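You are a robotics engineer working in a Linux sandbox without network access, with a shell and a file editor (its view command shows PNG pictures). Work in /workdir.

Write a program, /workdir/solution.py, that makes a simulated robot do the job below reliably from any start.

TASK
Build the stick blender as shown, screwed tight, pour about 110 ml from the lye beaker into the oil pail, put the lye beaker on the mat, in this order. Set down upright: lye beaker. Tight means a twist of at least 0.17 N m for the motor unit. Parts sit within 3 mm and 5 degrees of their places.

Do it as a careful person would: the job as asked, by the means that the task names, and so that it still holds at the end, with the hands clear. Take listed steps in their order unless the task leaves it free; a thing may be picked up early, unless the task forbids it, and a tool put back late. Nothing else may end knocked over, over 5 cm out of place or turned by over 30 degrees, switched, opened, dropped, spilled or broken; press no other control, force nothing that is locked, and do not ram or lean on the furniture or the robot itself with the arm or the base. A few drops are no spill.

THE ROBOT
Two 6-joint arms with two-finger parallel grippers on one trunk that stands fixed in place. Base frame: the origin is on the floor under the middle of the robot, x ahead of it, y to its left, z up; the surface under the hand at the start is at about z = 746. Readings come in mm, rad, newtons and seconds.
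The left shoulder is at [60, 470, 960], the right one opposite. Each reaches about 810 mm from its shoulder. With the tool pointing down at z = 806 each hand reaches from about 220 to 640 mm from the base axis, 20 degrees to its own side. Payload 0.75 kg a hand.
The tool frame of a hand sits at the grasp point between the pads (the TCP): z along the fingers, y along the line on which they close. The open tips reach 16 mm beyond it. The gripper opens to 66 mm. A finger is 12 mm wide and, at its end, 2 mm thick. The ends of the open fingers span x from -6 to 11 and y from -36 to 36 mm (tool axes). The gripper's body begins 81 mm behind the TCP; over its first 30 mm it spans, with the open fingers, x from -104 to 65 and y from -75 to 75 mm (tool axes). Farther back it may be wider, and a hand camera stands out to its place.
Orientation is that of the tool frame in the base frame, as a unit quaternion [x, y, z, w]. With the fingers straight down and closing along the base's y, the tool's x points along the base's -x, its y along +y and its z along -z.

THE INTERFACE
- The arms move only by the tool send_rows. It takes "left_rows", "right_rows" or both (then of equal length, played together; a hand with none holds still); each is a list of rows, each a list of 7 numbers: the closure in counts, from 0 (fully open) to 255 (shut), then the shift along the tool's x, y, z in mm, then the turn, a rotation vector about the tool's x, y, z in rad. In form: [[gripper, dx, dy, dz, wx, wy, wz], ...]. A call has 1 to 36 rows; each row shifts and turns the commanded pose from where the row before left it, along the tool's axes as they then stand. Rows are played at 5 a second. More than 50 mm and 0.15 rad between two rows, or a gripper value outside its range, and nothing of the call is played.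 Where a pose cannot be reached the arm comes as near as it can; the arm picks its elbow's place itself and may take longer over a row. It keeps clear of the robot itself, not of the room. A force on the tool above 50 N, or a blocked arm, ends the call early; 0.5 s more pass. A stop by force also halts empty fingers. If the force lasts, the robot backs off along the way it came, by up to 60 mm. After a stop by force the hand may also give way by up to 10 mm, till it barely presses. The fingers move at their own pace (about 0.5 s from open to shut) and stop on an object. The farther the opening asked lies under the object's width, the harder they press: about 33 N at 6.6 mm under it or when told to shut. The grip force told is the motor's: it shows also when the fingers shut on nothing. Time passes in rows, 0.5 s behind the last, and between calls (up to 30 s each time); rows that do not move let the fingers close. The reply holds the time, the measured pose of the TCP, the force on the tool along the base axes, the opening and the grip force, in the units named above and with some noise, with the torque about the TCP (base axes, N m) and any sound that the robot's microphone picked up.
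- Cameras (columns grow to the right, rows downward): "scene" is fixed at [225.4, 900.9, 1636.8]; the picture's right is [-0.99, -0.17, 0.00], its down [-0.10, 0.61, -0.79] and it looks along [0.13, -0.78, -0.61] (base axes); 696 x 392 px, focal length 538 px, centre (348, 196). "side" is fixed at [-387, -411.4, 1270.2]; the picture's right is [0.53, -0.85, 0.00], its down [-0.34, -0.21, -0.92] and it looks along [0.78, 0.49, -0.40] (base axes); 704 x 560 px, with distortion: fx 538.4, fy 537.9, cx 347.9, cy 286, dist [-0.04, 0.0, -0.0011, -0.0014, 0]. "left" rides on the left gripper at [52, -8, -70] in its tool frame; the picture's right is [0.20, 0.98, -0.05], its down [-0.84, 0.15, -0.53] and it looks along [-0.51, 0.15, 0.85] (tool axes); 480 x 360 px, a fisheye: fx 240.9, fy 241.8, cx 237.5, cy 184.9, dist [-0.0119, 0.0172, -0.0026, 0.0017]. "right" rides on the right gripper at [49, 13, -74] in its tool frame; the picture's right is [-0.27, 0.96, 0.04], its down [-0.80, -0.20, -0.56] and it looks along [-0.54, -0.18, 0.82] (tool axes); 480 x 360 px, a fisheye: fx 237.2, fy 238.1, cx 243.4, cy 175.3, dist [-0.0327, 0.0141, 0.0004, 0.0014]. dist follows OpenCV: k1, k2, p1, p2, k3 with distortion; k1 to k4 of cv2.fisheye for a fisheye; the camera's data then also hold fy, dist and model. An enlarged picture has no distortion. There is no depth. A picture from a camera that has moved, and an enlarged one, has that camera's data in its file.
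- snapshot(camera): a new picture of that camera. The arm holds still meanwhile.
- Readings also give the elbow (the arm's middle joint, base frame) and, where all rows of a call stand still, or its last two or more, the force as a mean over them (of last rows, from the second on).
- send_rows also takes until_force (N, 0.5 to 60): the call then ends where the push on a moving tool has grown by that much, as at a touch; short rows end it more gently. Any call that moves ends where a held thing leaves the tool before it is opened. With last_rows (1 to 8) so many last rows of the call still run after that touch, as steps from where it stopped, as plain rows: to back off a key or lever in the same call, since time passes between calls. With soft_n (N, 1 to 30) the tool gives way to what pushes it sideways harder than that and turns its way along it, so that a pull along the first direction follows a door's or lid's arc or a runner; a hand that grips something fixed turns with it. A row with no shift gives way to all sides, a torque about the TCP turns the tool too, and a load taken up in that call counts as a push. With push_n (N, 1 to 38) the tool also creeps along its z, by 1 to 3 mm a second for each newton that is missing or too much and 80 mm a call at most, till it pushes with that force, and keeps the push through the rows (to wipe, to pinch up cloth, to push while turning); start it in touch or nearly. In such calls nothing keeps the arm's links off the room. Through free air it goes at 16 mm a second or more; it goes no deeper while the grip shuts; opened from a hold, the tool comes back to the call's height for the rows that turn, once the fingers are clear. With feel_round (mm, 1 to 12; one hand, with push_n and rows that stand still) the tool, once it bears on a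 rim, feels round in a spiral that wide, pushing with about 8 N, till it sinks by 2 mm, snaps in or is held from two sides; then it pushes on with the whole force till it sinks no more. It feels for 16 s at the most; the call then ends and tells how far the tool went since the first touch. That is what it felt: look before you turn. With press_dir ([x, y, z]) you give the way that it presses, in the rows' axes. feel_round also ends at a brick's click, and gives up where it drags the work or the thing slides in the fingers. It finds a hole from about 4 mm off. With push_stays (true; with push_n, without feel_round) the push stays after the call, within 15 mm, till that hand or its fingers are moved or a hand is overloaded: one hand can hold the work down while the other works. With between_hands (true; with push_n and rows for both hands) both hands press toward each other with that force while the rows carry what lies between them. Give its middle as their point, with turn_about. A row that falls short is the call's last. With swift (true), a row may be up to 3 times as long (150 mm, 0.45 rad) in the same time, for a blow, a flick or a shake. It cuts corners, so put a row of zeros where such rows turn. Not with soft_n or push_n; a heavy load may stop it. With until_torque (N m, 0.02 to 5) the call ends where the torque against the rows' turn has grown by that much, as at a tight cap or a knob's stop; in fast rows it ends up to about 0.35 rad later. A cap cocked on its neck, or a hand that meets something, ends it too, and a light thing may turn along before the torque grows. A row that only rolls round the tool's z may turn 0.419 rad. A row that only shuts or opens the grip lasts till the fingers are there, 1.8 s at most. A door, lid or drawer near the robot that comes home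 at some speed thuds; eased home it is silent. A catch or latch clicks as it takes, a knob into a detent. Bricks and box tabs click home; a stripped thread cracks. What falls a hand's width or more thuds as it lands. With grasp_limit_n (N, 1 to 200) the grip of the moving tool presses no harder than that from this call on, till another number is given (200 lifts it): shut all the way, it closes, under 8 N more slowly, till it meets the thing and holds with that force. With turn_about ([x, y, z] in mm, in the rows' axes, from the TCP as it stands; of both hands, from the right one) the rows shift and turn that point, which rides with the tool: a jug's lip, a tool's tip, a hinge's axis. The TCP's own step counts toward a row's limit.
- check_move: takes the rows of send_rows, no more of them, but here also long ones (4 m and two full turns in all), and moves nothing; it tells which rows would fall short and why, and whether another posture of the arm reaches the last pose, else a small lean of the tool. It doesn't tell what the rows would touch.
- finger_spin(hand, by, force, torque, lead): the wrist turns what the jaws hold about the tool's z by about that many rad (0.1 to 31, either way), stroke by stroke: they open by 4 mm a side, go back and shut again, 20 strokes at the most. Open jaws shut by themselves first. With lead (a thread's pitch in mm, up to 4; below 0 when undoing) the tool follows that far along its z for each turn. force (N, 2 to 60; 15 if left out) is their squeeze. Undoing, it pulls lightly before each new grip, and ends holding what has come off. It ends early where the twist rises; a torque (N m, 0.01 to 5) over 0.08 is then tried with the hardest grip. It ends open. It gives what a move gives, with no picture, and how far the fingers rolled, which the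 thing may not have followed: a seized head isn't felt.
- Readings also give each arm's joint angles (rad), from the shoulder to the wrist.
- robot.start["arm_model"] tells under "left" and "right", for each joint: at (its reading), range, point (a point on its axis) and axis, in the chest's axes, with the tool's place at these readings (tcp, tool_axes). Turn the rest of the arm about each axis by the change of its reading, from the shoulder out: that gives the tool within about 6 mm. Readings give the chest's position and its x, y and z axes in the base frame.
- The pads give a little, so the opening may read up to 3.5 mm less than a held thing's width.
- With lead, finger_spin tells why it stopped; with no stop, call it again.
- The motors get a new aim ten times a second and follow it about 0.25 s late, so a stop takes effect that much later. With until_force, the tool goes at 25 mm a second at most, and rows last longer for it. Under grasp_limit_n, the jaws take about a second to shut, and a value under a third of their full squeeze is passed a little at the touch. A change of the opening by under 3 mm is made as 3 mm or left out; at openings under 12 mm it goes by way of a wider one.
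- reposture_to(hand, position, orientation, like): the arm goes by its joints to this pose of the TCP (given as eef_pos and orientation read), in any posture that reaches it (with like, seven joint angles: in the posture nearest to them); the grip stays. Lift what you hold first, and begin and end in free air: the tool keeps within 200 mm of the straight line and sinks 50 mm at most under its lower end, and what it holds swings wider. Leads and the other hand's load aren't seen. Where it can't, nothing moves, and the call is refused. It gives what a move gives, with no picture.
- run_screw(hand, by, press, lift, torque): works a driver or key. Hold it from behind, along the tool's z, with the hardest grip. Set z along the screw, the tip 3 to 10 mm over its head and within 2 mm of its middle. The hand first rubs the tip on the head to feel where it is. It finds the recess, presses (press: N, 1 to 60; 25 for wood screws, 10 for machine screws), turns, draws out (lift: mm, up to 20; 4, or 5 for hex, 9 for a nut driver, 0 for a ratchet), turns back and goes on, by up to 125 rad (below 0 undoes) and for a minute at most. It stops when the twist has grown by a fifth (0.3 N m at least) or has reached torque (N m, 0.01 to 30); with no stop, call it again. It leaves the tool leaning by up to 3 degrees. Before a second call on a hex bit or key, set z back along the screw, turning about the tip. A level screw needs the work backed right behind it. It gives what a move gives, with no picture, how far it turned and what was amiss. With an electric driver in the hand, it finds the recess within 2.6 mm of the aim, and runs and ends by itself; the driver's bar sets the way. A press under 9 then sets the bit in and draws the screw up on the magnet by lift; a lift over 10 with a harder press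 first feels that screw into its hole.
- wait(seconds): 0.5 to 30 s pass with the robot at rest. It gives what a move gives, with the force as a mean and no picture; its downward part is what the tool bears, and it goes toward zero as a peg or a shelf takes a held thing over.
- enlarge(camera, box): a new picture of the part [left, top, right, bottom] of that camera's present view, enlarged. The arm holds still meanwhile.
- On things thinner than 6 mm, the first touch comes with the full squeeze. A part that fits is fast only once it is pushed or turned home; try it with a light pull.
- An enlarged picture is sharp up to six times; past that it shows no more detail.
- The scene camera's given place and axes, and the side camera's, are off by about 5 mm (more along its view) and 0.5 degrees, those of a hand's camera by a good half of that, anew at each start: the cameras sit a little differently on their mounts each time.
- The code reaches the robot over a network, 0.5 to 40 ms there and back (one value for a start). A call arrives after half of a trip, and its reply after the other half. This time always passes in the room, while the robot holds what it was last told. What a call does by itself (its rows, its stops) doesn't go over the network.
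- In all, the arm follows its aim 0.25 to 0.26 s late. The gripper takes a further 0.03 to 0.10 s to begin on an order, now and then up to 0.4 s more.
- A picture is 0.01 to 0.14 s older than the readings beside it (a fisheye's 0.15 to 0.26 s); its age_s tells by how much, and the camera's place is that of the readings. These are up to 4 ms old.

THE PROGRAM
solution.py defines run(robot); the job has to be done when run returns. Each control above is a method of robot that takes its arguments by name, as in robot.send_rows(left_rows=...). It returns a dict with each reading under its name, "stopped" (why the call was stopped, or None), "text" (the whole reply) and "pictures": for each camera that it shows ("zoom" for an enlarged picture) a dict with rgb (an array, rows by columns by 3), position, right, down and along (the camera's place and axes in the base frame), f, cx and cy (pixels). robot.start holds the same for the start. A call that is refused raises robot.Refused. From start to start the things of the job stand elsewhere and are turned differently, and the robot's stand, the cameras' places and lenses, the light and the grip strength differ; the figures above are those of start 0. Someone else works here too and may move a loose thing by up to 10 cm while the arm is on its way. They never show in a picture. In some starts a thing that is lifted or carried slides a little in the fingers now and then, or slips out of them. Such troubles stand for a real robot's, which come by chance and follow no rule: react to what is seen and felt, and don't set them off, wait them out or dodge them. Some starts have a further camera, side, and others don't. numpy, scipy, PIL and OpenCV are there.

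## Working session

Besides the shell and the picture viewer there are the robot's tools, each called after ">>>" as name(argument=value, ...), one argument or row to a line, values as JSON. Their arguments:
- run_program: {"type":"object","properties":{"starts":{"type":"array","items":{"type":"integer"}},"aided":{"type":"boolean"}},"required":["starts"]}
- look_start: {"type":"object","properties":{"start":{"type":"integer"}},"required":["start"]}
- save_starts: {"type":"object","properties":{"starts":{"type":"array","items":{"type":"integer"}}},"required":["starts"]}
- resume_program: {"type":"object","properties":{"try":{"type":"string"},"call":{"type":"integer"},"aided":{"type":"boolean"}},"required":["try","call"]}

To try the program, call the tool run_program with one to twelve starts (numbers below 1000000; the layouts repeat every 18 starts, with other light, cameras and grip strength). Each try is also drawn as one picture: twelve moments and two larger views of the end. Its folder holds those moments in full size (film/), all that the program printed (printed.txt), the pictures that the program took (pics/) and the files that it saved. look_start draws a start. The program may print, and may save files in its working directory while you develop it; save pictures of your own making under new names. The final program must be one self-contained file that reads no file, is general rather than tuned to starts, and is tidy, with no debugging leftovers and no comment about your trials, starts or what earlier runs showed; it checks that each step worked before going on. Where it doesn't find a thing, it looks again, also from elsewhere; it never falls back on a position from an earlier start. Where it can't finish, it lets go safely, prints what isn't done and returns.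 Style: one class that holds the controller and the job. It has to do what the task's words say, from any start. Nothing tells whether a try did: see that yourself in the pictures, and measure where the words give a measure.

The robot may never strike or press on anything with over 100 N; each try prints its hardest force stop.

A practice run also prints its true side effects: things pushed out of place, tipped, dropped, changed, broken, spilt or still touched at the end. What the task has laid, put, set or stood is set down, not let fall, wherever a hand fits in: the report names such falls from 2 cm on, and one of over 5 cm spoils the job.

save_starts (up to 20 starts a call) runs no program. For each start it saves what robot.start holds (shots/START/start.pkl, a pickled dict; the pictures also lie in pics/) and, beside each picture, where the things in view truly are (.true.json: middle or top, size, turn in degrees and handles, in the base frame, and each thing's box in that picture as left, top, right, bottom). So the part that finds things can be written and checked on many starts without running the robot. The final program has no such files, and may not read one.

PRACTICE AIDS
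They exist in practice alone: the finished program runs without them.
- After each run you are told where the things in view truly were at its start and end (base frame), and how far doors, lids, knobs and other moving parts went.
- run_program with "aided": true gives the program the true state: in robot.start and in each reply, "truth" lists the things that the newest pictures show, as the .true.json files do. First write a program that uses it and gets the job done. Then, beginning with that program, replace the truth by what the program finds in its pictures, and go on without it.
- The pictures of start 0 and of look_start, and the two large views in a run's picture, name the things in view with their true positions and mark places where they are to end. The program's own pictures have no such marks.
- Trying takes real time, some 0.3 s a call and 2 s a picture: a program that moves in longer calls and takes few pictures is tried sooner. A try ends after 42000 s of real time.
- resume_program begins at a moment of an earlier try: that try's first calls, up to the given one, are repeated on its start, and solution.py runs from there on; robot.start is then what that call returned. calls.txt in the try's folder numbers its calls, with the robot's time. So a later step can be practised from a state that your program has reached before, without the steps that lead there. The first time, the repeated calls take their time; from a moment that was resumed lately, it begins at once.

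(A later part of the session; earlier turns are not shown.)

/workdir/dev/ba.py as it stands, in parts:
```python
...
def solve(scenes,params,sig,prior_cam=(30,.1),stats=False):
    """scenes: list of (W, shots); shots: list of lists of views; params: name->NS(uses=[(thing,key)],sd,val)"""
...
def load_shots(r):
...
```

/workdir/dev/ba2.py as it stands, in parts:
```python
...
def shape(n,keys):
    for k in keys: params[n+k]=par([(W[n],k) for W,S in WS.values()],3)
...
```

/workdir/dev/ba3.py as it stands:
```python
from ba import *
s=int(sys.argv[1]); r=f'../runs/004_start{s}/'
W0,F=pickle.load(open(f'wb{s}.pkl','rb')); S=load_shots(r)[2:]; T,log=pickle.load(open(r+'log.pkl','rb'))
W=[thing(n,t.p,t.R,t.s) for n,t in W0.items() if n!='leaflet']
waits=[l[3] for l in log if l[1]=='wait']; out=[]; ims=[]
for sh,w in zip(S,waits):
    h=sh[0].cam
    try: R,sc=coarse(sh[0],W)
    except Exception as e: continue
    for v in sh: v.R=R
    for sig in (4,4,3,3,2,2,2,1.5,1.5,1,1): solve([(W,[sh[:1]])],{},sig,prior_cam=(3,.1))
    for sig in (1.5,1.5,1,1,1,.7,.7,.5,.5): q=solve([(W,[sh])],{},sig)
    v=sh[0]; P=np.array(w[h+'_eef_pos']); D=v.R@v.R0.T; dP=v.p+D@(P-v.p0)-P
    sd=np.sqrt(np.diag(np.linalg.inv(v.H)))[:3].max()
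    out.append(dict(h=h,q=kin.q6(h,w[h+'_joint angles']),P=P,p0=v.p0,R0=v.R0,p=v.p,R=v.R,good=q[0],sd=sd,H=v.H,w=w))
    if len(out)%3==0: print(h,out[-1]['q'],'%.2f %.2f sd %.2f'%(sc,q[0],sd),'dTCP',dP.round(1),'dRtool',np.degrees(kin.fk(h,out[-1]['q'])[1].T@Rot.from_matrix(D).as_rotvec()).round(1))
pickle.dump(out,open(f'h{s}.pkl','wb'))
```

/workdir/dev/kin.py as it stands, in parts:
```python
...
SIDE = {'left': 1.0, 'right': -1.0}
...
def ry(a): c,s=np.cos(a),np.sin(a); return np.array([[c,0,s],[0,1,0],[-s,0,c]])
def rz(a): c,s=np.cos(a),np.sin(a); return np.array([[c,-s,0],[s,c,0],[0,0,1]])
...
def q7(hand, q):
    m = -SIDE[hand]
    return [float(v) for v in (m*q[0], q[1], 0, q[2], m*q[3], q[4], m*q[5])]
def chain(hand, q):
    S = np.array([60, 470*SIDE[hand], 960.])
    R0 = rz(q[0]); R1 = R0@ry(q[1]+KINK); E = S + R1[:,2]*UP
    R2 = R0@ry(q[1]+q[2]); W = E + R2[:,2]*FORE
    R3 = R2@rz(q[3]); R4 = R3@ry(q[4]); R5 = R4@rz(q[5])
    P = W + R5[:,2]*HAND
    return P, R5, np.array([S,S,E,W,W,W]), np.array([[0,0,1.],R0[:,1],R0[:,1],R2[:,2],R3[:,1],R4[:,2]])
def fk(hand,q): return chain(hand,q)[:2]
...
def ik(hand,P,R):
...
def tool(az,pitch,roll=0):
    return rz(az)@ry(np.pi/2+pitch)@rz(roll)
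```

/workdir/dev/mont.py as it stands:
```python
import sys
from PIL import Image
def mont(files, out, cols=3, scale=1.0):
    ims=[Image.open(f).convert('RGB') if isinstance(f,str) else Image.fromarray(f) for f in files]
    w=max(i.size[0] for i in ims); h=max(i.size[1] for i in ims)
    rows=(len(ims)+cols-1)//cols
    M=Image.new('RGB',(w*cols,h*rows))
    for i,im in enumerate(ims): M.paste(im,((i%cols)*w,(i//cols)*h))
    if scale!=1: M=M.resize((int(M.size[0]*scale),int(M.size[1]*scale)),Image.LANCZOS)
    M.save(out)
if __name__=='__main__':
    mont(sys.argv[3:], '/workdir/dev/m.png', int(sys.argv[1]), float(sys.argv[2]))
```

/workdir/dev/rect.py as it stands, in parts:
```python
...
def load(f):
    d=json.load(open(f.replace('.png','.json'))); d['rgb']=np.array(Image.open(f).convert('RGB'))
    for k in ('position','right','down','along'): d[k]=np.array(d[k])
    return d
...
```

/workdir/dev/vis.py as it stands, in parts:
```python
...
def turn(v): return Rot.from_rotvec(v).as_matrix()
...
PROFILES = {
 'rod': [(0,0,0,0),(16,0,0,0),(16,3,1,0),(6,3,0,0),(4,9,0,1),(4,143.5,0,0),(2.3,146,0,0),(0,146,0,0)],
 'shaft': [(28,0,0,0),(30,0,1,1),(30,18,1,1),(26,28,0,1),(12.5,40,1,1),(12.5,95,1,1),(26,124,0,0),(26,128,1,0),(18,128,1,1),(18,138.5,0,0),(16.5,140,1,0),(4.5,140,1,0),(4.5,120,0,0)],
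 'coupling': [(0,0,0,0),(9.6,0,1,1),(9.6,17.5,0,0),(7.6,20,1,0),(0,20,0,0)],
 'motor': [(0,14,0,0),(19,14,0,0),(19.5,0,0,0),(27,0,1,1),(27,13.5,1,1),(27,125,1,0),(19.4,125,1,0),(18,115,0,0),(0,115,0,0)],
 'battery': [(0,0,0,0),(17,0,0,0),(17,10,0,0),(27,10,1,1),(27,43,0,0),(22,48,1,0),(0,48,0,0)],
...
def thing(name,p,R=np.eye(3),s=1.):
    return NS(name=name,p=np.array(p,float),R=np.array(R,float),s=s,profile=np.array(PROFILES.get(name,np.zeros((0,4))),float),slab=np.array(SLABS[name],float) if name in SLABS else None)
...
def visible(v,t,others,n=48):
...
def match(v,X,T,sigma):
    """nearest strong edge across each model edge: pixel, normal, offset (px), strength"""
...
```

```bash
cd /workdir/dev; cat > kfit.py <<'EOF'
from off import *
from scipy.optimize import least_squares
def grav(h,q,cx=-15):
    P,R,pts,ax=kin.chain(h,q)
    ms=[(0.8,pts[1]+.65*(pts[2]-pts[1]),1),(0.75,pts[2]+.6*(pts[3]-pts[2]),2),(0.75,pts[3]+R@[cx,0,85],5)]
    t=np.zeros(6)
    for m,c,k in ms:
        for j in range(k+1): t[j]+=ax[j]@np.cross(c-pts[j],[0,0,-m*9.81e-3])
    return t
def model(x,d,use):
    q=d['q']; t=d['t']; dq=x[:6].copy()
    if 'c' in use: dq[1:]+=x[12:17]*t[1:]
    if 'b' in use: dq[3:]+=x[17:20]*np.tanh(t[3:]/.05)
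    if 'g' in use: dq+=x[20:26]*(q-[0,0,1.8,0,1,0])
    if 's' in use: dq+=x[29:35]*np.sin(q)+x[35:41]*np.cos(q)
    if 'S' in use: dq+=x[41:47]*np.sin(2*q)+x[47:53]*np.cos(2*q)
    P0,R0=kin.fk(d['h'],q); P,R=kin.fk(d['h'],q+dq); D=R@R0.T
    p=P+D@(d['p0']-P0)+R@x[6:9]*100+(x[26:29]*100 if 'o' in use else 0); Rc=R@turn(x[9:12])@R0.T@d['R0']
    return np.r_[p-d['p'],Rot.from_matrix(Rc@d['R'].T).as_rotvec()]
if __name__=='__main__':
  for s in (3,12,15):
    D=pickle.load(open(f'h{s}.pkl','rb'))
    for h in ('left','right'):
        E=[d for d in D if d['h']==h and d['sd']<.9 and d['good']>.5]
        for d in E:
            d['t']=grav(h,d['q']); d['L']=np.linalg.cholesky(np.linalg.inv(4*np.linalg.inv(d['H'])+np.diag([.3**2]*3+[.001**2]*3))).T
        for use in sys.argv[1:]:
            sd=np.r_[[.1]*6,[.03]*3,[.005]*3,[.05]*5,[.03]*3,[.05]*6,[.05]*3,[.03]*24]
            r=least_squares(lambda x:np.concatenate([d['L']@model(x,d,use) for d in E]+[x/sd]),np.zeros(53),x_scale=sd,max_nfev=6)
            e=np.array([model(r.x,d,use) for d in E]); x=np.degrees(r.x)
            print(s,h,len(E),use,'chi %.2f pos %.2f rot %.2f'%(np.sqrt(2*r.cost/len(E)/6),np.sqrt((e[:,:3]**2).mean()),np.degrees(np.sqrt((e[:,3:]**2).mean()))), *( ['off',x[:6],'c',x[12:17],'b',x[17:20],'g',r.x[20:26]*100] if use==sys.argv[-1] else []))
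EOF
python3 kfit.py - c cb co cg cs cbg
```

```text
3 left 20 - chi 3.32 pos 3.07 rot 0.40
3 left 20 c chi 3.01 pos 2.93 rot 0.40
3 left 20 cb chi 2.98 pos 2.92 rot 0.40
3 left 20 co chi 2.09 pos 2.08 rot 0.31
3 left 20 cg chi 2.77 pos 2.66 rot 0.39
3 left 20 cs chi 2.77 pos 2.59 rot 0.38
3 left 20 cbg chi 2.75 pos 2.65 rot 0.39 off [-0.37  2.66 -5.11  1.67  1.77 -0.87] c [-0.41  1.18 -0.76 -0.68 -1.37] b [-0.16  0.03 -0.03] g [-0.98  3.1  -0.09 -1.13  0.72 -0.78]
3 right 20 - chi 1.43 pos 1.53 rot 0.19
3 right 20 c chi 1.33 pos 1.51 rot 0.19
3 right 20 cb chi 1.32 pos 1.51 rot 0.19
3 right 20 co chi 1.13 pos 1.33 rot 0.17
3 right 20 cg chi 1.28 pos 1.50 rot 0.19
3 right 20 cs chi 1.27 pos 1.48 rot 0.19
3 right 20 cbg chi 1.27 pos 1.50 rot 0.19 off [ 1.95  0.38 -0.45 -4.65 -0.69 -0.49] c [-0.02  0.04  0.3  -0.07  0.12] b [ 0.03  0.04 -0.17] g [ 0.12  0.07 -0.14  0.02  0.11  0.16]
12 left 22 - chi 1.93 pos 1.80 rot 0.20
12 left 22 c chi 1.86 pos 1.79 rot 0.21
12 left 22 cb chi 1.85 pos 1.79 rot 0.21
12 left 22 co chi 1.57 pos 1.58 rot 0.19
12 left 22 cg chi 1.72 pos 1.70 rot 0.21
12 left 22 cs chi 1.71 pos 1.69 rot 0.21
12 left 22 cbg chi 1.71 pos 1.70 rot 0.21 off [-0.12  1.62 -1.89  0.42  1.28 -1.42] c [-0.33  0.5   0.24 -0.08 -0.28] b [0.05 0.01 0.16] g [-0.67  2.6  -0.44  0.25 -0.44 -0.2 ]
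12 right 22 - chi 2.94 pos 3.17 rot 0.34
12 right 22 c chi 2.65 pos 3.07 rot 0.32
12 right 22 cb chi 2.65 pos 3.07 rot 0.32
12 right 22 co chi 2.33 pos 2.67 rot 0.33
12 right 22 cg chi 2.43 pos 2.85 rot 0.34
12 right 22 cs chi 2.40 pos 2.77 rot 0.33
12 right 22 cbg chi 2.42 pos 2.84 rot 0.34 off [-1.06 -0.24 -0.67  3.38 -1.65  2.79] c [-0.06  0.37 -0.06 -0.33  0.66] b [ 0.01  0.06 -0.42] g [ 0.9   1.44 -0.06 -0.26  0.12  0.52]
15 left 19 - chi 1.48 pos 1.47 rot 0.25
15 left 19 c chi 1.43 pos 1.45 rot 0.24
15 left 19 cb chi 1.43 pos 1.45 rot 0.23
15 left 19 co chi 1.35 pos 1.34 rot 0.22
15 left 19 cg chi 1.37 pos 1.36 rot 0.22
15 left 19 cs chi 1.31 pos 1.39 rot 0.21
15 left 19 cbg chi 1.36 pos 1.36 rot 0.22 off [-0.84 -0.36 -0.94  1.36 -0.71  0.63] c [0.12 0.28 0.85 0.05 0.23] b [-0.05  0.02  0.12] g [-0.58 -1.68 -0.42  0.73  0.06 -0.1 ]
15 right 18 - chi 1.34 pos 1.60 rot 0.24
15 right 18 c chi 1.31 pos 1.60 rot 0.24
15 right 18 cb chi 1.29 pos 1.61 rot 0.24
15 right 18 co chi 1.17 pos 1.37 rot 0.22
15 right 18 cg chi 1.27 pos 1.55 rot 0.24
15 right 18 cs chi 1.22 pos 1.55 rot 0.23
15 right 18 cbg chi 1.25 pos 1.55 rot 0.24 off [ 0.44 -0.8   0.29 -0.51 -0.8   0.23] c [ 0.25 -0.16 -0.43 -0.02  0.08] b [-0.03  0.06  0.23] g [ 0.06 -1.94  0.41 -0.42  0.25 -0.12]
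```

```bash
cd /workdir/dev; cat > kfit2.py <<'EOF'
from kfit import *
def skew(v): return np.array([[0,-v[2],v[1]],[v[2],0,-v[0]],[-v[1],v[0],0]])
def fit(A,b,sd,noise):
    w=np.ones(len(A))
    for _ in range(5):
        M=(A*w[:,None,None]).reshape(-1,A.shape[2])/noise; y=(b*w[:,None]).ravel()/noise
        x=np.linalg.solve(M.T@M+np.diag(1/np.array(sd)**2),M.T@y); e=b-A@x
        w=1/np.sqrt(1+(np.linalg.norm(e,axis=1)/noise/3)**2)
    return x,e
for s in (3,12,15):
    D=pickle.load(open(f'h{s}.pkl','rb'))
    for h in ('left','right'):
        E=[d for d in D if d['h']==h and d['sd']<.9 and d['good']>.5]
        Ar=[];Ap=[];br=[];bp=[]
        for d in E:
            P,R,pts,ax=kin.chain(h,d['q']); t=grav(h,d['q']); Dm=d['R']@d['R0'].T
            Jp=np.cross(ax,P-pts).T; Jr=ax.T
            Ar.append(np.c_[Jr,R,(Jr*t)[:,1:]]); br.append(Rot.from_matrix(Dm).as_rotvec())
            Ap.append(np.c_[Jp,R,(Jp*t)[:,1:],np.eye(3)]); bp.append(d['p']+Dm@(P-d['p0'])-P)
        Ar,Ap,br,bp=map(np.array,(Ar,Ap,br,bp))
        for n in (9,14):
            x,e=fit(Ar[...,:n],br,([.1]*6+[.005]*3+[.02]*5)[:n],.001); print(s,h,'rot',np.degrees(x),'res %.2f med %.2f'%(np.degrees(e.std()),np.degrees(np.median(abs(e)))))
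        for n in (9,14):
            x,e=fit(Ap[...,:n],bp,([.1]*6+[3]*3+[.02]*5+[5]*3)[:n],.5); print('     pos',np.degrees(x[:6]),x[6:9],np.degrees(x[9:14]),x[14:],'res %.2f med %.2f'%(e.std(),np.median(abs(e))))
        print('     ',np.linalg.norm(e,axis=1).round(1))
EOF
python3 kfit2.py
```

```text
3 left rot [-0.6   0.28  0.28  1.73  1.44 -1.53 -0.26 -0.2  -0.  ] res 0.32 med 0.15
3 left rot [-0.14  2.66  2.66  1.69  1.32 -1.07 -0.13 -0.45 -0.   -0.07 -1.13  0.98  0.18 -1.42] res 0.32 med 0.14
     pos [ 0.44 -0.21 -0.43  0.99  1.78 -0.  ] [ 3.12 -1.68  8.18] [] [] res 2.43 med 1.33
     pos [ 0.28 -0.97 -5.75  1.63  0.92 -0.  ] [ 3.29 -2.3   9.22] [ 0.06  1.53 -0.74  0.7   0.  ] [] res 2.06 med 1.29
      [4.5 2.7 3.  1.2 6.1 2.2 4.3 1.6 4.7 1.6 2.5 2.4 2.6 5.  5.2 1.4 6.5 1.8 2.1 2.8]
3 right rot [ 1.63 -0.14 -0.14 -4.68 -0.5  -0.81 -0.09 -0.28 -0.  ] res 0.17 med 0.09
3 right rot [ 1.64  0.61  0.61 -4.67 -0.6  -0.81 -0.09 -0.49 -0.    0.01 -0.4   0.52  0.56 -1.76] res 0.17 med 0.07
     pos [ 1.99  0.41 -0.39 -4.57 -0.86  0.  ] [1.2  1.45 3.44] [] [] res 1.36 med 0.74
     pos [ 1.94 -0.03 -0.88 -4.47 -0.88  0.  ] [1.67 1.48 4.37] [ 0.05  0.17  0.11 -1.19  0.  ] [] res 1.25 med 0.58
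      [5.5 0.8 3.3 0.7 2.4 1.2 2.5 1.4 0.8 0.6 2.4 3.2 0.5 1.7 2.5 0.4 1.9 1.2 2.2 0.6]
12 left rot [-0.35 -0.04 -0.04  0.31  1.36 -1.83 -0.39  0.13 -0.  ] res 0.18 med 0.10
12 left rot [-0.34  1.24  1.24  0.3   1.33 -1.8  -0.39  0.13 -0.   -0.04 -0.65  0.04  0.52  0.74] res 0.18 med 0.07
     pos [ 0.23 -0.26 -0.03  0.5   1.41 -0.  ] [-4.03 -2.94  9.68] [] [] res 1.64 med 1.01
     pos [ 0.17 -0.02 -2.83  0.82  1.47 -0.  ] [-4.06 -3.62  9.85] [-0.02  0.67 -0.14  0.63  0.  ] [] res 1.57 med 0.88
      [1.4 1.  1.  2.  2.4 1.6 4.5 1.7 1.2 1.4 1.4 0.7 3.1 3.4 1.5 2.1 1.7 4.4 4.6 1.  6.3 3.1]
12 right rot [-0.55 -0.16 -0.16  3.48 -1.53  2.81  0.36  0.39  0.01] res 0.33 med 0.19
12 right rot [-0.32 -0.38 -0.38  3.45 -1.67  2.99  0.44  0.26  0.01  0.08  0.05  0.28  0.86 -0.74] res 0.32 med 0.16
     pos [-0.81 -1.1   1.27  3.75 -2.88 -0.  ] [-1.92 -3.73 -0.11] [] [] res 2.65 med 1.74
     pos [-0.72 -2.63 -1.22  3.51 -3.12 -0.  ] [-3.02 -3.78  3.11] [ 0.17  0.77  2.37 -0.44  0.  ] [] res 2.39 med 1.58
      [3.7 2.9 1.8 5.  4.2 2.8 5.8 3.1 6.5 6.1 0.8 0.3 6.8 3.  2.8 4.1 1.6 5.3 0.7 1.4 6.7 5.7]
15 left rot [ 0.19  0.06  0.06  1.55 -0.42  1.28 -0.07  0.06  0.  ] res 0.18 med 0.11
15 left rot [ 0.01 -0.58 -0.58  1.58 -0.37  1.11 -0.14  0.06  0.   -0.03  0.39 -0.15 -0.27 -0.78] res 0.18 med 0.09
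     pos [-0.5   0.26  0.09  0.88 -0.25 -0.  ] [-2.26 -2.01  2.29] [] [] res 0.98 med 0.67
     pos [-0.49  0.88  1.86  0.9  -0.04 -0.  ] [-0.76 -2.19  0.59] [-0.05 -0.5  -1.84 -1.8  -0.  ] [] res 0.81 med 0.54
      [1.5 0.8 1.9 1.4 1.3 2.  1.6 0.5 0.6 0.9 1.7 0.8 1.1 1.3 0.5 2.9 1.6 0.6 0.8]
15 right rot [-0.26  0.19  0.19 -0.63 -0.97 -0.32 -0.22 -0.26 -0.  ] res 0.22 med 0.11
15 right rot [-0.1  -0.31 -0.31 -0.64 -1.03 -0.18 -0.14 -0.34 -0.   -0.02  0.31  0.08  0.36 -0.09] res 0.21 med 0.09
     pos [ 0.51  0.4  -0.21 -0.24 -0.78  0.  ] [-4.04 -1.37  2.17] [] [] res 1.30 med 0.67
     pos [ 0.39 -0.22 -1.21 -0.14 -0.8   0.  ] [-3.1  -1.04  3.81] [ 0.05  0.32  0.27 -1.77  0.  ] [] res 1.10 med 0.53
      [1.5 1.5 1.1 3.4 1.2 2.2 0.3 1.5 2.  0.8 4.7 2.8 1.1 0.7 1.2 1.2 1.2 0.2]
```

```bash
cd /workdir/dev; cat > t2.py <<'EOF'
from ba import *
for s in (3,12):
    D=pickle.load(open(f'h{s}.pkl','rb'))
    for h in ('left','right'):
        E=[d for d in D if d['h']==h]
        a=np.array([np.r_[kin.fk(h,d['q'])[1].T@(d['p0']-d['P']),np.degrees(Rot.from_matrix(kin.fk(h,d['q'])[1].T@d['R0']).as_rotvec())] for d in E])
        print(s,h,a.mean(0),a.std(0))
    r=f'../runs/004_start{s}/'
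    W0,F=pickle.load(open(f'wb{s}.pkl','rb')); S=load_shots(r)[2:]
    W=[thing(n,t.p,t.R,t.s) for n,t in W0.items() if n!='leaflet']
    for h in ('left','right'):
      SS=[(sh,d) for sh in S for d in D if d['h']==h and np.allclose(d['p0'],sh[0].p0)][:5]
      for part in (slice(0,1),slice(1,3)):
        res=[]
        for k in (.97,.98,.99,1,1.01,1.02,1.03):
            qs=[]
            for sh,d in SS:
                sh=[copy.copy(v) for v in sh[part]]
                for v in sh: v.p=d['p']; v.R=d['R']; v.f=v.f*k
                for sig in (5,4,3,3,2,2,1.5,1,1): q=solve([(W,[sh])],{},sig)
                qs.append(q[0])
            res.append(np.mean(qs))
        print(s,h,part,np.array(res))
EOF
export OMP_NUM_THREADS=1 OPENBLAS_NUM_THREADS=1; time python3 t2.py
```

```text
3 left [ 44.98 -14.11 -70.54 -32.01 -25.85  75.09] [0.14 0.14 0.16 0.07 0.07 0.07]
3 right [ 52.19  13.22 -68.6  -20.98 -32.06 105.4 ] [0.17 0.19 0.17 0.07 0.06 0.06]
3 left slice(0, 1, None) [0.8  0.81 0.81 0.81 0.81 0.8  0.78]
3 left slice(1, 3, None) [0.53 0.84 0.89 0.91 0.89 0.86 0.49]
3 right slice(0, 1, None) [0.74 0.76 0.78 0.77 0.77 0.77 0.76]
3 right slice(1, 3, None) [0.8  0.82 0.84 0.85 0.83 0.81 0.76]
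12 left [ 46.89  -9.44 -72.46 -31.63 -27.7   71.72] [0.17 0.15 0.19 0.04 0.07 0.04]
12 right [ 50.09  14.81 -69.13 -25.88 -35.85 105.84] [0.17 0.14 0.15 0.06 0.05 0.06]
12 left slice(0, 1, None) [0.81 0.82 0.82 0.82 0.81 0.81 0.8 ]
12 left slice(1, 3, None) [0.77 0.81 0.85 0.86 0.85 0.83 0.78]
12 right slice(0, 1, None) [0.7  0.71 0.71 0.71 0.72 0.71 0.71]
12 right slice(1, 3, None) [0.7  0.79 0.8  0.8  0.79 0.73 0.56]
real	0m45.598s
user	0m45.294s
sys	0m0.656s
```

```bash
cd /workdir/dev; cat > kfit3.py <<'EOF'
from kfit import *
def fkerr(h,q,X):
    """X: 7x6 twists (mm, rad) before each joint and at the tool"""
    p=np.array([60,470*kin.SIDE[h],960.]); R=np.eye(3)
    steps=[(kin.rz(q[0]),0),(kin.ry(q[1]+kin.KINK),kin.UP),(kin.ry(q[2]-kin.KINK),200),(kin.rz(q[3]),100),(kin.ry(q[4]),105),(kin.rz(q[5]),94.7)]
    for x,(M,l) in zip(X,steps):
        p=p+R@x[:3]; R=R@turn(x[3:])@M; p=p+R[:,2]*l
    return p+R@X[6,:3],R@turn(X[6,3:])
JI=[(0,5),(1,4),(2,4),(3,5),(4,4),(5,5)]
def model(x,d):
    X=x[:42].reshape(7,6); dq=np.r_[0,x[42:47]*d['t'][1:]]
    P0,R0=kin.fk(d['h'],d['q']); P,R=fkerr(d['h'],d['q']+dq,X); D=R@R0.T
    return np.r_[P+D@(d['p0']-P0)-d['p'],Rot.from_matrix(D@d['R0']@d['R'].T).as_rotvec()]
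for s in (3,12,15):
    D=pickle.load(open(f'h{s}.pkl','rb'))
    for h in ('left','right'):
        E=[d for d in D if d['h']==h and d['sd']<.9 and d['good']>.5]
        for d in E:
            d['t']=grav(h,d['q']); d['L']=np.linalg.cholesky(np.linalg.inv(4*np.linalg.inv(d['H'])+np.diag([.3**2]*3+[.001**2]*3))).T
        for sp,sr in ((5,1e-5),(1e-3,.02),(5,.02)):
            sd=np.tile([sp]*3+[sr]*3,(7,1)); sd[6]=[3,3,3,.005,.005,.005]
            for i in JI: sd[i]=.1
            sd=np.r_[sd.ravel(),[.003,.003,.01,.01,.01]]
            r=least_squares(lambda x:np.concatenate([d['L']@model(x,d) for d in E]+[x/sd]),np.zeros(47),x_scale=sd,max_nfev=10,method='lm')
            e=np.array([model(r.x,d) for d in E]); X=r.x[:42].reshape(7,6)
            print(s,h,len(E),sp,sr,'chi %.2f pos %.2f rot %.2f'%(np.sqrt(2*r.cost/len(E)/6),np.sqrt((e[:,:3]**2).mean()),np.degrees(np.sqrt((e[:,3:]**2).mean()))))
        if (s,h) in ((3,'left'),(12,'right')):
            print(np.c_[X[:,:3],np.degrees(X[:,3:])])
            for d in E[:14]:
                P0,R0=kin.fk(h,d['q']); Dm=d['R']@d['R0'].T
                qs=kin.ik(h,d['p']+Dm@(P0-d['p0']),Dm@R0); q=min(qs,key=lambda q:abs(q-d['q']).max())
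                print(d['q'],np.degrees(q-d['q']))
EOF
export OMP_NUM_THREADS=1 OPENBLAS_NUM_THREADS=1; time python3 kfit3.py
```

```text
3 left 20 5 1e-05 chi 2.03 pos 1.94 rot 0.30
3 left 20 0.001 0.02 chi 2.85 pos 2.90 rot 0.38
3 left 20 5 0.02 chi 1.89 pos 1.84 rot 0.27
[[10.01 -2.99 -0.76  0.23  0.39 -0.74]
 [ 7.59  0.54 -0.69 -0.2  -0.24 -0.03]
 [-0.19  0.55 -1.14 -0.17  1.06 -0.18]
 [-3.33  0.55 -2.94 -0.45  0.66  1.79]
 [ 3.55  0.4  -2.98  0.46  1.65  0.08]
 [ 2.24  0.37 -1.67 -0.26 -0.15 -1.67]
 [ 4.05 -3.45 -0.6  -0.27 -0.48 -0.  ]]
[ 0.17 -0.47  2.36 -0.77  1.01  1.36] [-2.13  0.36 -0.02  2.25  0.28 -2.92]
[-0.54  0.3   1.26 -0.32  1.46  1.22] [-0.05  0.18 -0.1   1.74  1.78 -1.19]
[ 0.01 -0.58  2.48 -0.96  1.06  1.48] [-2.56  0.76 -0.31  2.22 -0.18 -3.01]
[-1.18 -0.16  1.86  0.29  0.95 -0.17] [ 0.34  0.36  0.42  1.52  0.88 -0.81]
[-0.03  0.27  1.51 -0.86  1.53  2.17] [-0.58  1.62 -0.95  1.61  1.61 -2.07]
[-1.1   0.29  1.3   0.34  1.26 -0.52] [ 0.33 -0.36  1.7   1.55 -0.19 -0.72]
[-0.99 -0.48  2.18 -0.05  1.03  0.41] [1.29 0.42 0.38 0.69 1.19 0.73]
[-0.87  0.02  1.61 -0.01  0.96  0.22] [-0.19 -0.    1.15  1.82  0.18 -1.4 ]
[-0.28 -1.    2.5  -0.46  0.92  0.88] [ 0.03  0.96  1.94  0.06 -0.83  0.52]
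[-1.24  0.38  1.03  0.21  1.67 -1.24] [-0.11  1.16 -1.4   2.05  2.23 -0.86]
[-1.24  0.53  0.86  0.25  1.68 -1.38] [ 0.33  2.46 -3.29  1.74  3.15 -0.19]
[-1.05 -0.73  2.4   0.55  0.76 -0.76] [ 0.87  1.56  0.41  1.89 -0.4  -1.11]
[-0.48  0.37  1.16 -0.39  1.52  1.66] [ 0.5   1.03 -1.    1.25  2.11 -0.57]
[-0.8   0.36  1.21 -0.27  0.97  0.28] [ 0.4  -0.22  2.4  -0.04 -0.69  0.55]
3 right 20 5 1e-05 chi 1.08 pos 1.28 rot 0.17
3 right 20 0.001 0.02 chi 1.27 pos 1.43 rot 0.18
3 right 20 5 0.02 chi 1.02 pos 1.19 rot 0.16
12 left 22 5 1e-05 chi 1.42 pos 1.47 rot 0.18
12 left 22 0.001 0.02 chi 1.78 pos 1.75 rot 0.21
12 left 22 5 0.02 chi 1.36 pos 1.43 rot 0.19
12 right 22 5 1e-05 chi 2.08 pos 2.26 rot 0.32
12 right 22 0.001 0.02 chi 2.52 pos 2.82 rot 0.31
12 right 22 5 0.02 chi 1.85 pos 1.94 rot 0.28
[[-6.7  -4.83  0.6   0.36  0.17 -0.56]
 [11.79 -0.47  0.61 -0.12 -1.8  -0.02]
 [-0.55 -0.47  0.22  0.25  2.08 -0.43]
 [ 2.21 -0.47 -1.97 -0.09 -0.32  3.33]
 [-1.95  1.77 -1.98  0.45 -1.76  0.13]
 [-1.32  1.75  3.67  0.24  0.05  1.9 ]
 [-5.1  -4.21  1.32  0.26  0.4   0.  ]]
[ 0.12  0.26  1.29  0.47  1.64 -1.27] [-0.67 -0.1   0.64  3.26 -2.31  2.87]
[ 0.4  -0.05  2.08  0.91  0.74 -1.68] [-0.9  -0.15 -1.52  0.85 -0.73  5.44]
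[ 0.15 -0.25  2.08  0.55  1.22 -1.72] [-0.15 -0.88  0.73  3.07 -2.77  2.95]
[ 0.32  0.42  1.37  0.92  1.37 -1.49] [-0.6   0.72 -2.39  2.42 -0.8   4.82]
[ 1.02 -0.34  2.22 -0.04  0.62  0.44] [-0.78 -0.62  0.69  2.72 -1.81  2.99]
[ 0.26 -0.28  2.07  0.58  0.98 -0.72] [-1.19 -0.72  0.55  3.07 -1.82  2.17]
[-0.1  -0.69  2.2   0.39  1.44 -1.2 ] [-2.47  0.3   1.28  4.28 -2.68  0.09]
[ 0.79 -0.08  1.88  0.02  1.21 -0.33] [-0.84 -0.18  0.53  3.04 -2.16  2.58]
[ 0.32  0.13  1.88  1.12  1.1  -1.96] [-1.08  0.11 -1.79  1.9  -0.91  4.44]Traceback (most recent call last):
  File "/workdir/dev/kfit3.py", line 31, in <module>
    qs=kin.ik(h,d['p']+Dm@(P0-d['p0']),Dm@R0); q=min(qs,key=lambda q:abs(q-d['q']).max())
                                                 ~~~^^^^^^^^^^^^^^^^^^^^^^^^^^^^^^^^^^^^^
ValueError: min() iterable argument is empty

real	0m9.574s
user	0m9.416s
sys	0m0.067s
```

```bash
cd /workdir
cat > dev/e3.py <<'EOF'
def run(robot):
    log=[]; n=[0]
    def call(name, **kw):
        r=getattr(robot,name)(**kw); n[0]+=1
        log.append((n[0],name,kw,{k:v for k,v in r.items() if k not in('pictures','text')})); return r
    T={t['name']:t for t in robot.start['truth']}
    def go(h,q):
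        P,R=fk(h,q)
        return call('reposture_to',hand=h,position=list(P),orientation=list(Rot.from_matrix(R).as_quat()),like=q7(h,q))
    go('right',ik('right',np.array([330,-480,1100.]),tool(0,1.0))[0])
    call('snapshot',camera='side'); call('snapshot',camera='scene')
    h='left'
    q0=ik(h,np.array([330,230,1010.]),tool(-0.9,1.3))[0]
    for j,a in enumerate([.25,.15,.15,.4,.3,.5]):
        for k in [0,1,2,3,4,3,2,1,0,-1,-2,-3,-4,-3,-2,-1]:
            q=q0.copy(); q[j]+=a*k/4; go(h,q)
            call('wait',seconds=0.5); call('snapshot',camera=h)
            for b in ([60,0,240,180],[240,0,420,180]): call('enlarge',camera=h,box=b)
    pickle.dump((T,log),open('log.pkl','wb'))
EOF
cat dev/kin.py dev/e3.py > solution.py
```

```text
(no output)
```

>>> run_program(
  starts=[3],
  aided=true,
)

```text
start 3: the program ran to its end; ended at 192 s after 483 calls; force stops 0; side effects: none; picture: runs/005_start3/film.png
truly, at the start (base frame, mm): beater rod middle [270.0, 382.0, 822.0], turned 62.0 degrees; blender shaft middle [263.0, 10.0, 819.0], turned -174.0 degrees; drive coupling middle [425.0, 392.0, 759.0], turned 95.0 degrees; motor unit middle [454.0, 273.0, 776.0], turned -17.0 degrees; battery pack middle [300.0, 90.0, 773.0], turned -52.0 degrees; lye beaker middle [345.0, -174.0, 797.0], turned 52.0 degrees; oil pail middle [483.0, -119.0, 797.0], turned 90.0 degrees; mat top [520.0, -259.0, 752.0], turned -80.0 degrees
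truly, at the end (base frame, mm): beater rod middle [270.0, 382.0, 822.0], turned 62.0 degrees; blender shaft middle [263.0, 10.0, 819.0], turned -174.0 degrees; drive coupling middle [425.0, 392.0, 759.0], turned 95.0 degrees; motor unit middle [454.0, 273.0, 776.0], turned -17.0 degrees; battery pack middle [300.0, 90.0, 773.0], turned -52.0 degrees; lye beaker middle [345.0, -174.0, 797.0], turned 52.0 degrees; oil pail middle [483.0, -119.0, 797.0], turned 90.0 degrees; mat top [520.0, -259.0, 752.0], turned -80.0 degrees
```

```bash
cd /workdir/dev; sed -e "s#004_start#005_start#; s#h{s}.pkl#sweep.pkl#; s#if len(out)%3==0: print#if 0: print#" ba3.py > ba4.py; export OMP_NUM_THREADS=1 OPENBLAS_NUM_THREADS=1; python3 ba4.py 3; cat > plot.py <<'EOF'
import numpy as np, cv2
COL=[(220,0,0),(0,150,0),(0,0,255),(200,120,0),(150,0,150),(0,150,150)]
def plot(x,Y,title='',w=340,h=260,line=True):
    im=np.full((h,w,3),255,np.uint8); Y=np.array(Y,float).reshape(len(x),-1); x=np.array(x,float)
    lo,hi=np.nanmin(Y),np.nanmax(Y); hi+=1e-9
    for k in range(Y.shape[1]):
        p=np.c_[40+(x-x.min())/(np.ptp(x)+1e-9)*(w-50),h-20-(Y[:,k]-lo)/(hi-lo)*(h-40)].astype(np.int32)
        if line: cv2.polylines(im,[p],False,COL[k%6],1,cv2.LINE_AA)
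        for u in p: cv2.circle(im,tuple(map(int,u)),2,COL[k%6],-1)
    for t,u in ((title,(60,12)),('%.2f'%hi,(0,24)),('%.2f'%lo,(0,h-20)),('%.2f'%x.min(),(30,h-4)),('%.2f'%x.max(),(w-45,h-4))): cv2.putText(im,t,u,0,.4,(0,0,0),1,cv2.LINE_AA)
    return im
EOF
python3 - <<'EOF'
from off import *
from plot import plot
D=pickle.load(open('sweep.pkl','rb')); print(len(D),np.median([d['sd'] for d in D]))
A=[];B=[]
for j in range(6):
    E=D[16*j:16*j+16]; x=[d['q'][j] for d in E]
    dp=np.array([d['p']+d['R']@d['R0'].T@(d['P']-d['p0'])-d['P'] for d in E]); dr=np.array([np.degrees(Rot.from_matrix(d['R']@d['R0'].T).as_rotvec()) for d in E])
    A.append(plot(x,dp-dp[0],f'dP j{j}')); B.append(plot(x,dr-dr[0],f'dR j{j}')); print(dp[0],dr[0],dp[8],dr[8])
mont(A+B,'m.png',6)
EOF
```

```text
96 0.5201723975611627
[ 0.26  8.74 -5.98] [1.64 0.5  0.6 ] [ 0.55  8.07 -5.1 ] [1.7  0.52 0.61]
[ 0.73  8.25 -5.41] [1.68 0.5  0.61] [ 0.84  8.12 -5.76] [1.65 0.5  0.58]
[-0.05  8.   -5.73] [1.71 0.44 0.64] [ 0.88  6.07 -4.25] [2.44 0.64 0.34]
[ 0.66  8.5  -5.91] [1.65 0.5  0.62] [ 0.09  8.31 -5.78] [1.66 0.5  0.6 ]
[ 1.15  8.37 -5.72] [1.66 0.49 0.6 ] [ 0.36  8.22 -5.4 ] [1.72 0.49 0.62]
[ 0.06  7.77 -5.8 ] [1.67 0.42 0.65] [ 0.76  8.1  -5.75] [1.6  0.5  0.59]
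```

View /workdir/dev/m.png

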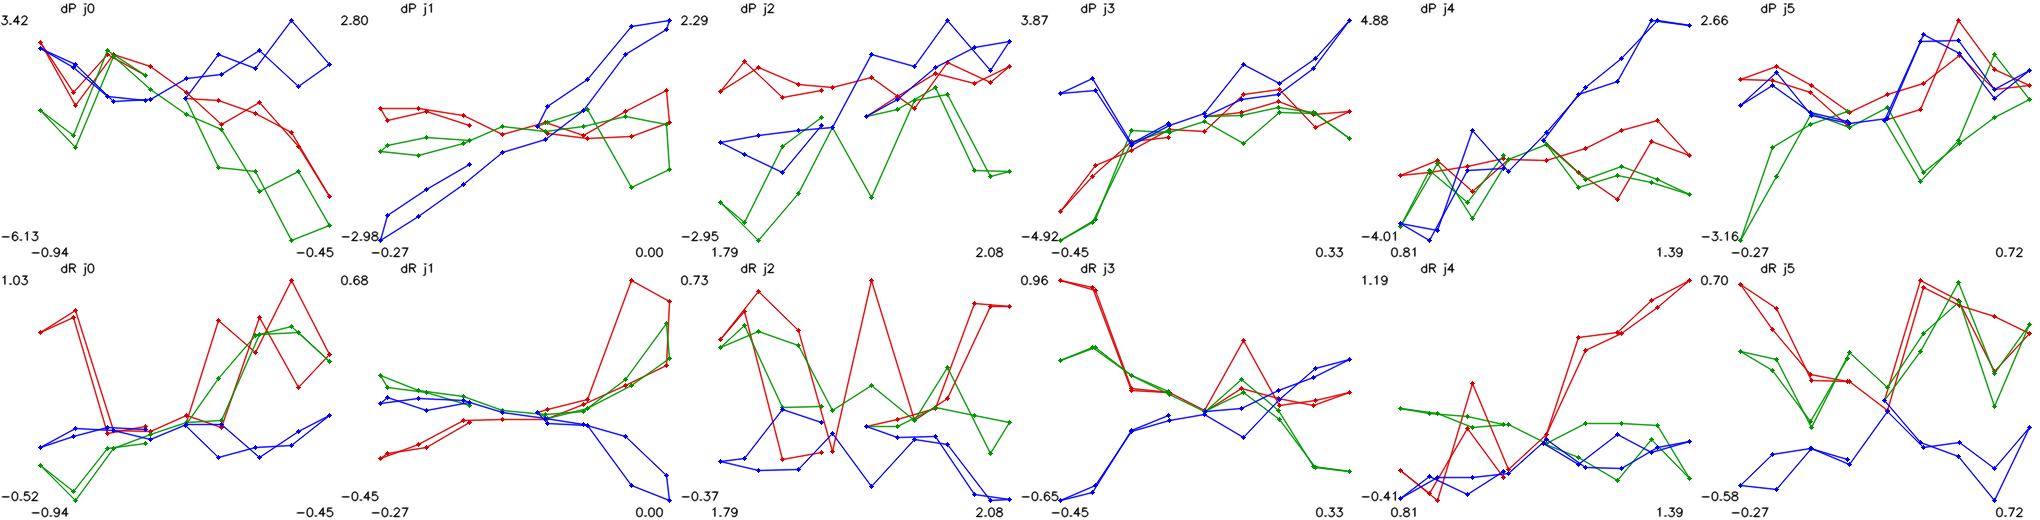

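```bash
cd /workdir/dev; cat >> off.py <<'EOF'
def drawres(v,W,sg=3,k=1,occ=None):
    im=cv2.resize(v.rgb,None,fx=k,fy=k,interpolation=cv2.INTER_CUBIC)
    for t in W:
        X,T,K,ok=visible(v,t,occ or W)
        if ok.sum()<3: continue
        u,n,off,w=match(v,X[ok],T[ok],sg)
        for a,b,o,ww in zip(u,n,off,w):
            p=tuple(((a+.5)*k).astype(int).tolist()); q=tuple(((a+.5+5*o*b*(ww>0))*k).astype(int).tolist())
            cv2.line(im,p,q,(255,255,0) if ww>0 else (255,0,255),1)
    return im
EOF
cat > t3.py <<'EOF'
from ba import *
D=pickle.load(open('sweep.pkl','rb')); S=load_shots('../runs/005_start3/')[2:]
W0,F=pickle.load(open('wb3.pkl','rb')); W=[thing(n,t.p,t.R,t.s) for n,t in W0.items() if n!='leaflet']
ims=[]
for i in (32,40):
    sh=S[i]; d=D[i]
    for v in sh: v.p=d['p']; v.R=d['R']
    ims+=[drawres(v,W) for v in sh]
    for it in range(16):
        q=solve([(W,[sh])],{},1.5); v=sh[0]
        if it%3==0: print(i,q,d['good'],v.p-v.p0,np.degrees(Rot.from_matrix(v.R@v.R0.T).as_rotvec()))
mont(ims,'m.png',3)
EOF
python3 t3.py
```

```text
32 [0.67] 0.8101694915254237 [ 0.03  3.91 -2.88] [2.15 0.54 0.54]
32 [0.86] 0.8101694915254237 [ 0.39  3.38 -2.31] [2.3  0.64 0.45]
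32 [0.85] 0.8101694915254237 [ 0.39  3.38 -2.31] [2.3  0.64 0.45]
32 [0.85] 0.8101694915254237 [ 0.39  3.38 -2.3 ] [2.3  0.64 0.45]
32 [0.85] 0.8101694915254237 [ 0.39  3.38 -2.31] [2.3  0.64 0.45]
32 [0.85] 0.8101694915254237 [ 0.39  3.38 -2.31] [2.3  0.64 0.45]
40 [0.81] 0.7246376811594203 [ 0.62  3.41 -2.14] [2.31 0.6  0.43]
40 [0.84] 0.7246376811594203 [ 0.73  3.44 -1.97] [2.29 0.64 0.45]
40 [0.84] 0.7246376811594203 [ 0.73  3.43 -1.97] [2.29 0.64 0.45]
40 [0.84] 0.7246376811594203 [ 0.73  3.43 -1.97] [2.29 0.64 0.45]
40 [0.84] 0.7246376811594203 [ 0.73  3.44 -1.97] [2.29 0.64 0.45]
40 [0.84] 0.7246376811594203 [ 0.73  3.44 -1.97] [2.29 0.64 0.45]
```

View /workdir/dev/m.png

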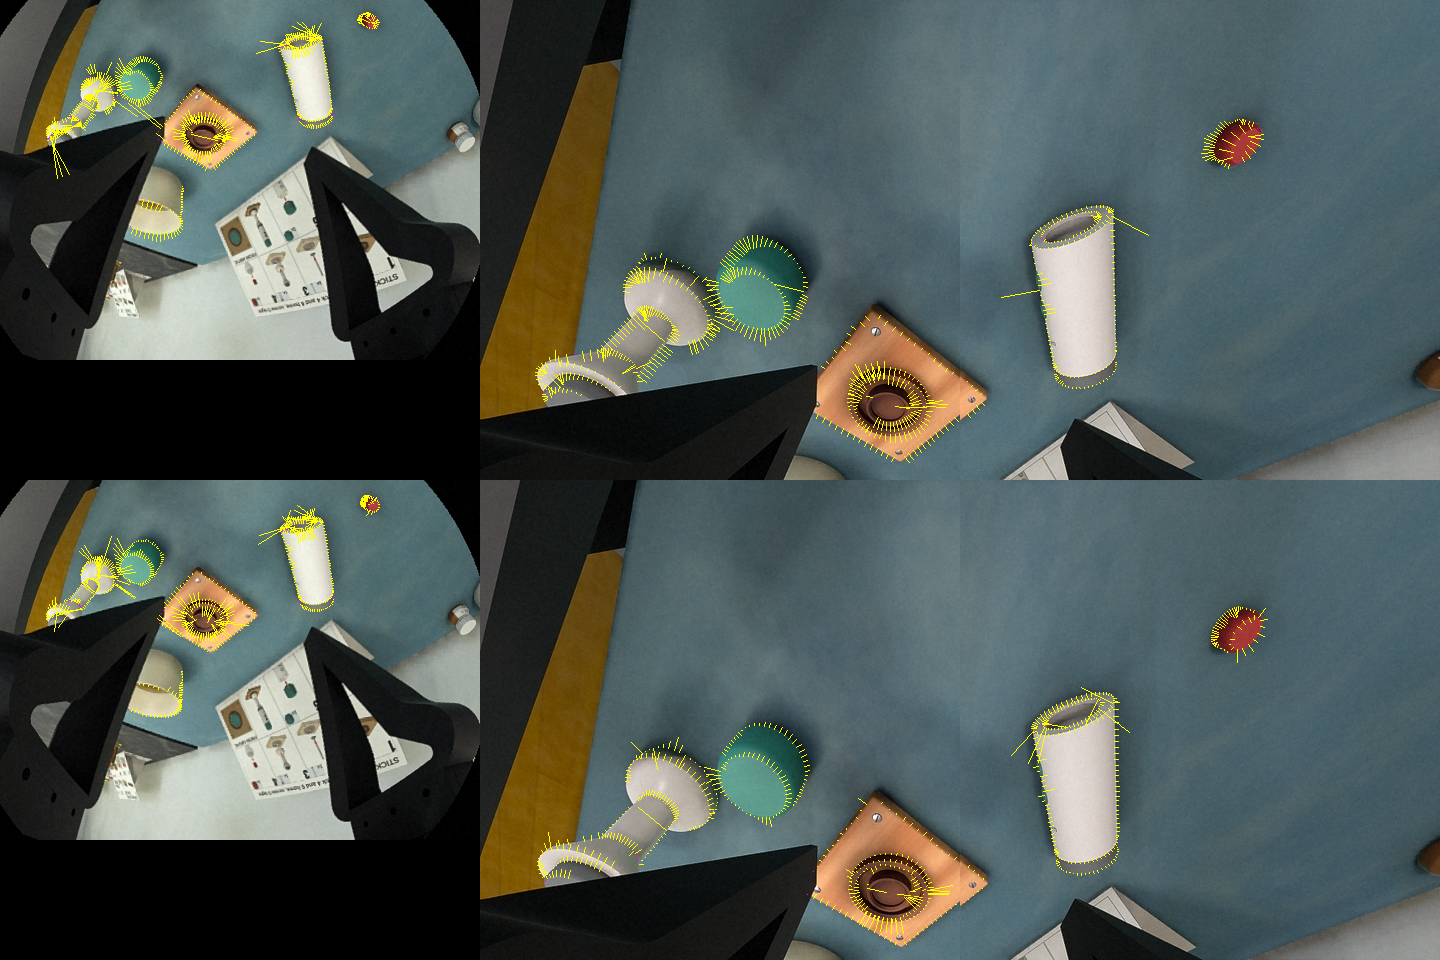

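```bash
cd /workdir/dev; for f in ba3.py ba4.py; do sed -i 's#^    for sig in (1.5,1.5,1,1,1,.7,.7,.5,.5): q=#    for v in sh: v.p,v.R=sh[0].p,sh[0].R\n    for sig in (2,1.5,1.5,1.5,1,1,1,.7,.7): q=#' $f; done; export OMP_NUM_THREADS=1 OPENBLAS_NUM_THREADS=1; (python3 ba3.py 3 > o3.txt; python3 ba3.py 15 > o15.txt;  python3 ba3.py 12 > o12.txt) & python3 ba4.py 3; wait; python3 kfit.py - c cb co cg cs cbg
```

```text
3 left 21 - chi 2.58 pos 1.94 rot 0.19
3 left 21 c chi 2.21 pos 1.68 rot 0.21
3 left 21 cb chi 2.21 pos 1.68 rot 0.21
3 left 21 co chi 0.53 pos 0.38 rot 0.06
3 left 21 cg chi 1.98 pos 1.52 rot 0.21
3 left 21 cs chi 1.94 pos 1.45 rot 0.20
3 left 21 cbg chi 1.97 pos 1.51 rot 0.21 off [-0.48  2.25 -3.71  1.81  1.83 -1.14] c [-0.34  0.83 -0.94 -0.25 -0.35] b [0.02 0.04 0.26] g [-0.79  2.57 -0.05 -1.02  0.27 -0.58]
3 right 22 - chi 1.18 pos 0.90 rot 0.12
3 right 22 c chi 1.06 pos 0.88 rot 0.11
3 right 22 cb chi 1.04 pos 0.86 rot 0.12
3 right 22 co chi 0.61 pos 0.62 rot 0.08
3 right 22 cg chi 0.98 pos 0.86 rot 0.11
3 right 22 cs chi 0.95 pos 0.85 rot 0.11
3 right 22 cbg chi 0.97 pos 0.86 rot 0.11 off [ 1.96 -0.09 -0.28 -4.67 -0.65 -0.46] c [ 0.07 -0.    0.23 -0.02  0.03] b [ 0.01  0.04 -0.06] g [ 0.13 -0.58  0.01 -0.05  0.25  0.1 ]
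12 left 22 - chi 1.59 pos 1.09 rot 0.10
12 left 22 c chi 1.39 pos 0.97 rot 0.10
12 left 22 cb chi 1.39 pos 0.97 rot 0.10
12 left 22 co chi 0.49 pos 0.35 rot 0.04
12 left 22 cg chi 1.24 pos 0.87 rot 0.11
12 left 22 cs chi 1.23 pos 0.85 rot 0.11
12 left 22 cbg chi 1.24 pos 0.87 rot 0.11 off [ 0.07  1.18 -1.91  0.34  1.51 -1.33] c [-0.18  0.39  0.02 -0.11 -0.23] b [-0.02  0.04  0.17] g [-0.48  1.33 -0.04 -0.1  -0.02 -0.29]
12 right 22 - chi 1.70 pos 1.35 rot 0.09
12 right 22 c chi 1.36 pos 1.17 rot 0.11
12 right 22 cb chi 1.36 pos 1.17 rot 0.11
12 right 22 co chi 0.63 pos 0.47 rot 0.05
12 right 22 cg chi 1.08 pos 1.00 rot 0.12
12 right 22 cs chi 1.06 pos 0.97 rot 0.12
12 right 22 cbg chi 1.07 pos 0.99 rot 0.12 off [-1.09 -0.57  0.37  3.39 -1.72  2.47] c [-0.01  0.1   0.61 -0.41  0.06] b [-0.05  0.02 -0.21] g [ 0.67  0.64 -0.12  0.54 -0.1   0.35]
15 left 22 - chi 1.04 pos 0.80 rot 0.12
15 left 22 c chi 1.00 pos 0.74 rot 0.12
15 left 22 cb chi 0.99 pos 0.74 rot 0.12
15 left 22 co chi 0.91 pos 0.63 rot 0.10
15 left 22 cg chi 0.99 pos 0.75 rot 0.12
15 left 22 cs chi 0.95 pos 0.74 rot 0.12
15 left 22 cbg chi 0.99 pos 0.75 rot 0.12 off [-0.56  0.15 -1.09  1.37 -0.42  0.59] c [-0.01  0.31 -0.29 -0.34 -0.06] b [0.02 0.03 0.05] g [-0.03  0.28  0.02 -0.19 -0.07 -0.06]
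15 right 20 - chi 0.96 pos 0.92 rot 0.11
15 right 20 c chi 0.93 pos 0.90 rot 0.12
15 right 20 cb chi 0.91 pos 0.89 rot 0.12
15 right 20 co chi 0.68 pos 0.71 rot 0.10
15 right 20 cg chi 0.88 pos 0.86 rot 0.12
15 right 20 cs chi 0.84 pos 0.84 rot 0.12
15 right 20 cbg chi 0.87 pos 0.85 rot 0.12 off [ 0.29 -0.49 -0.24 -0.47 -0.83  0.08] c [ 0.12  0.06 -0.24 -0.21 -0.17] b [0.   0.06 0.08] g [ 0.19 -0.81  0.24 -0.24  0.16 -0.09]
```

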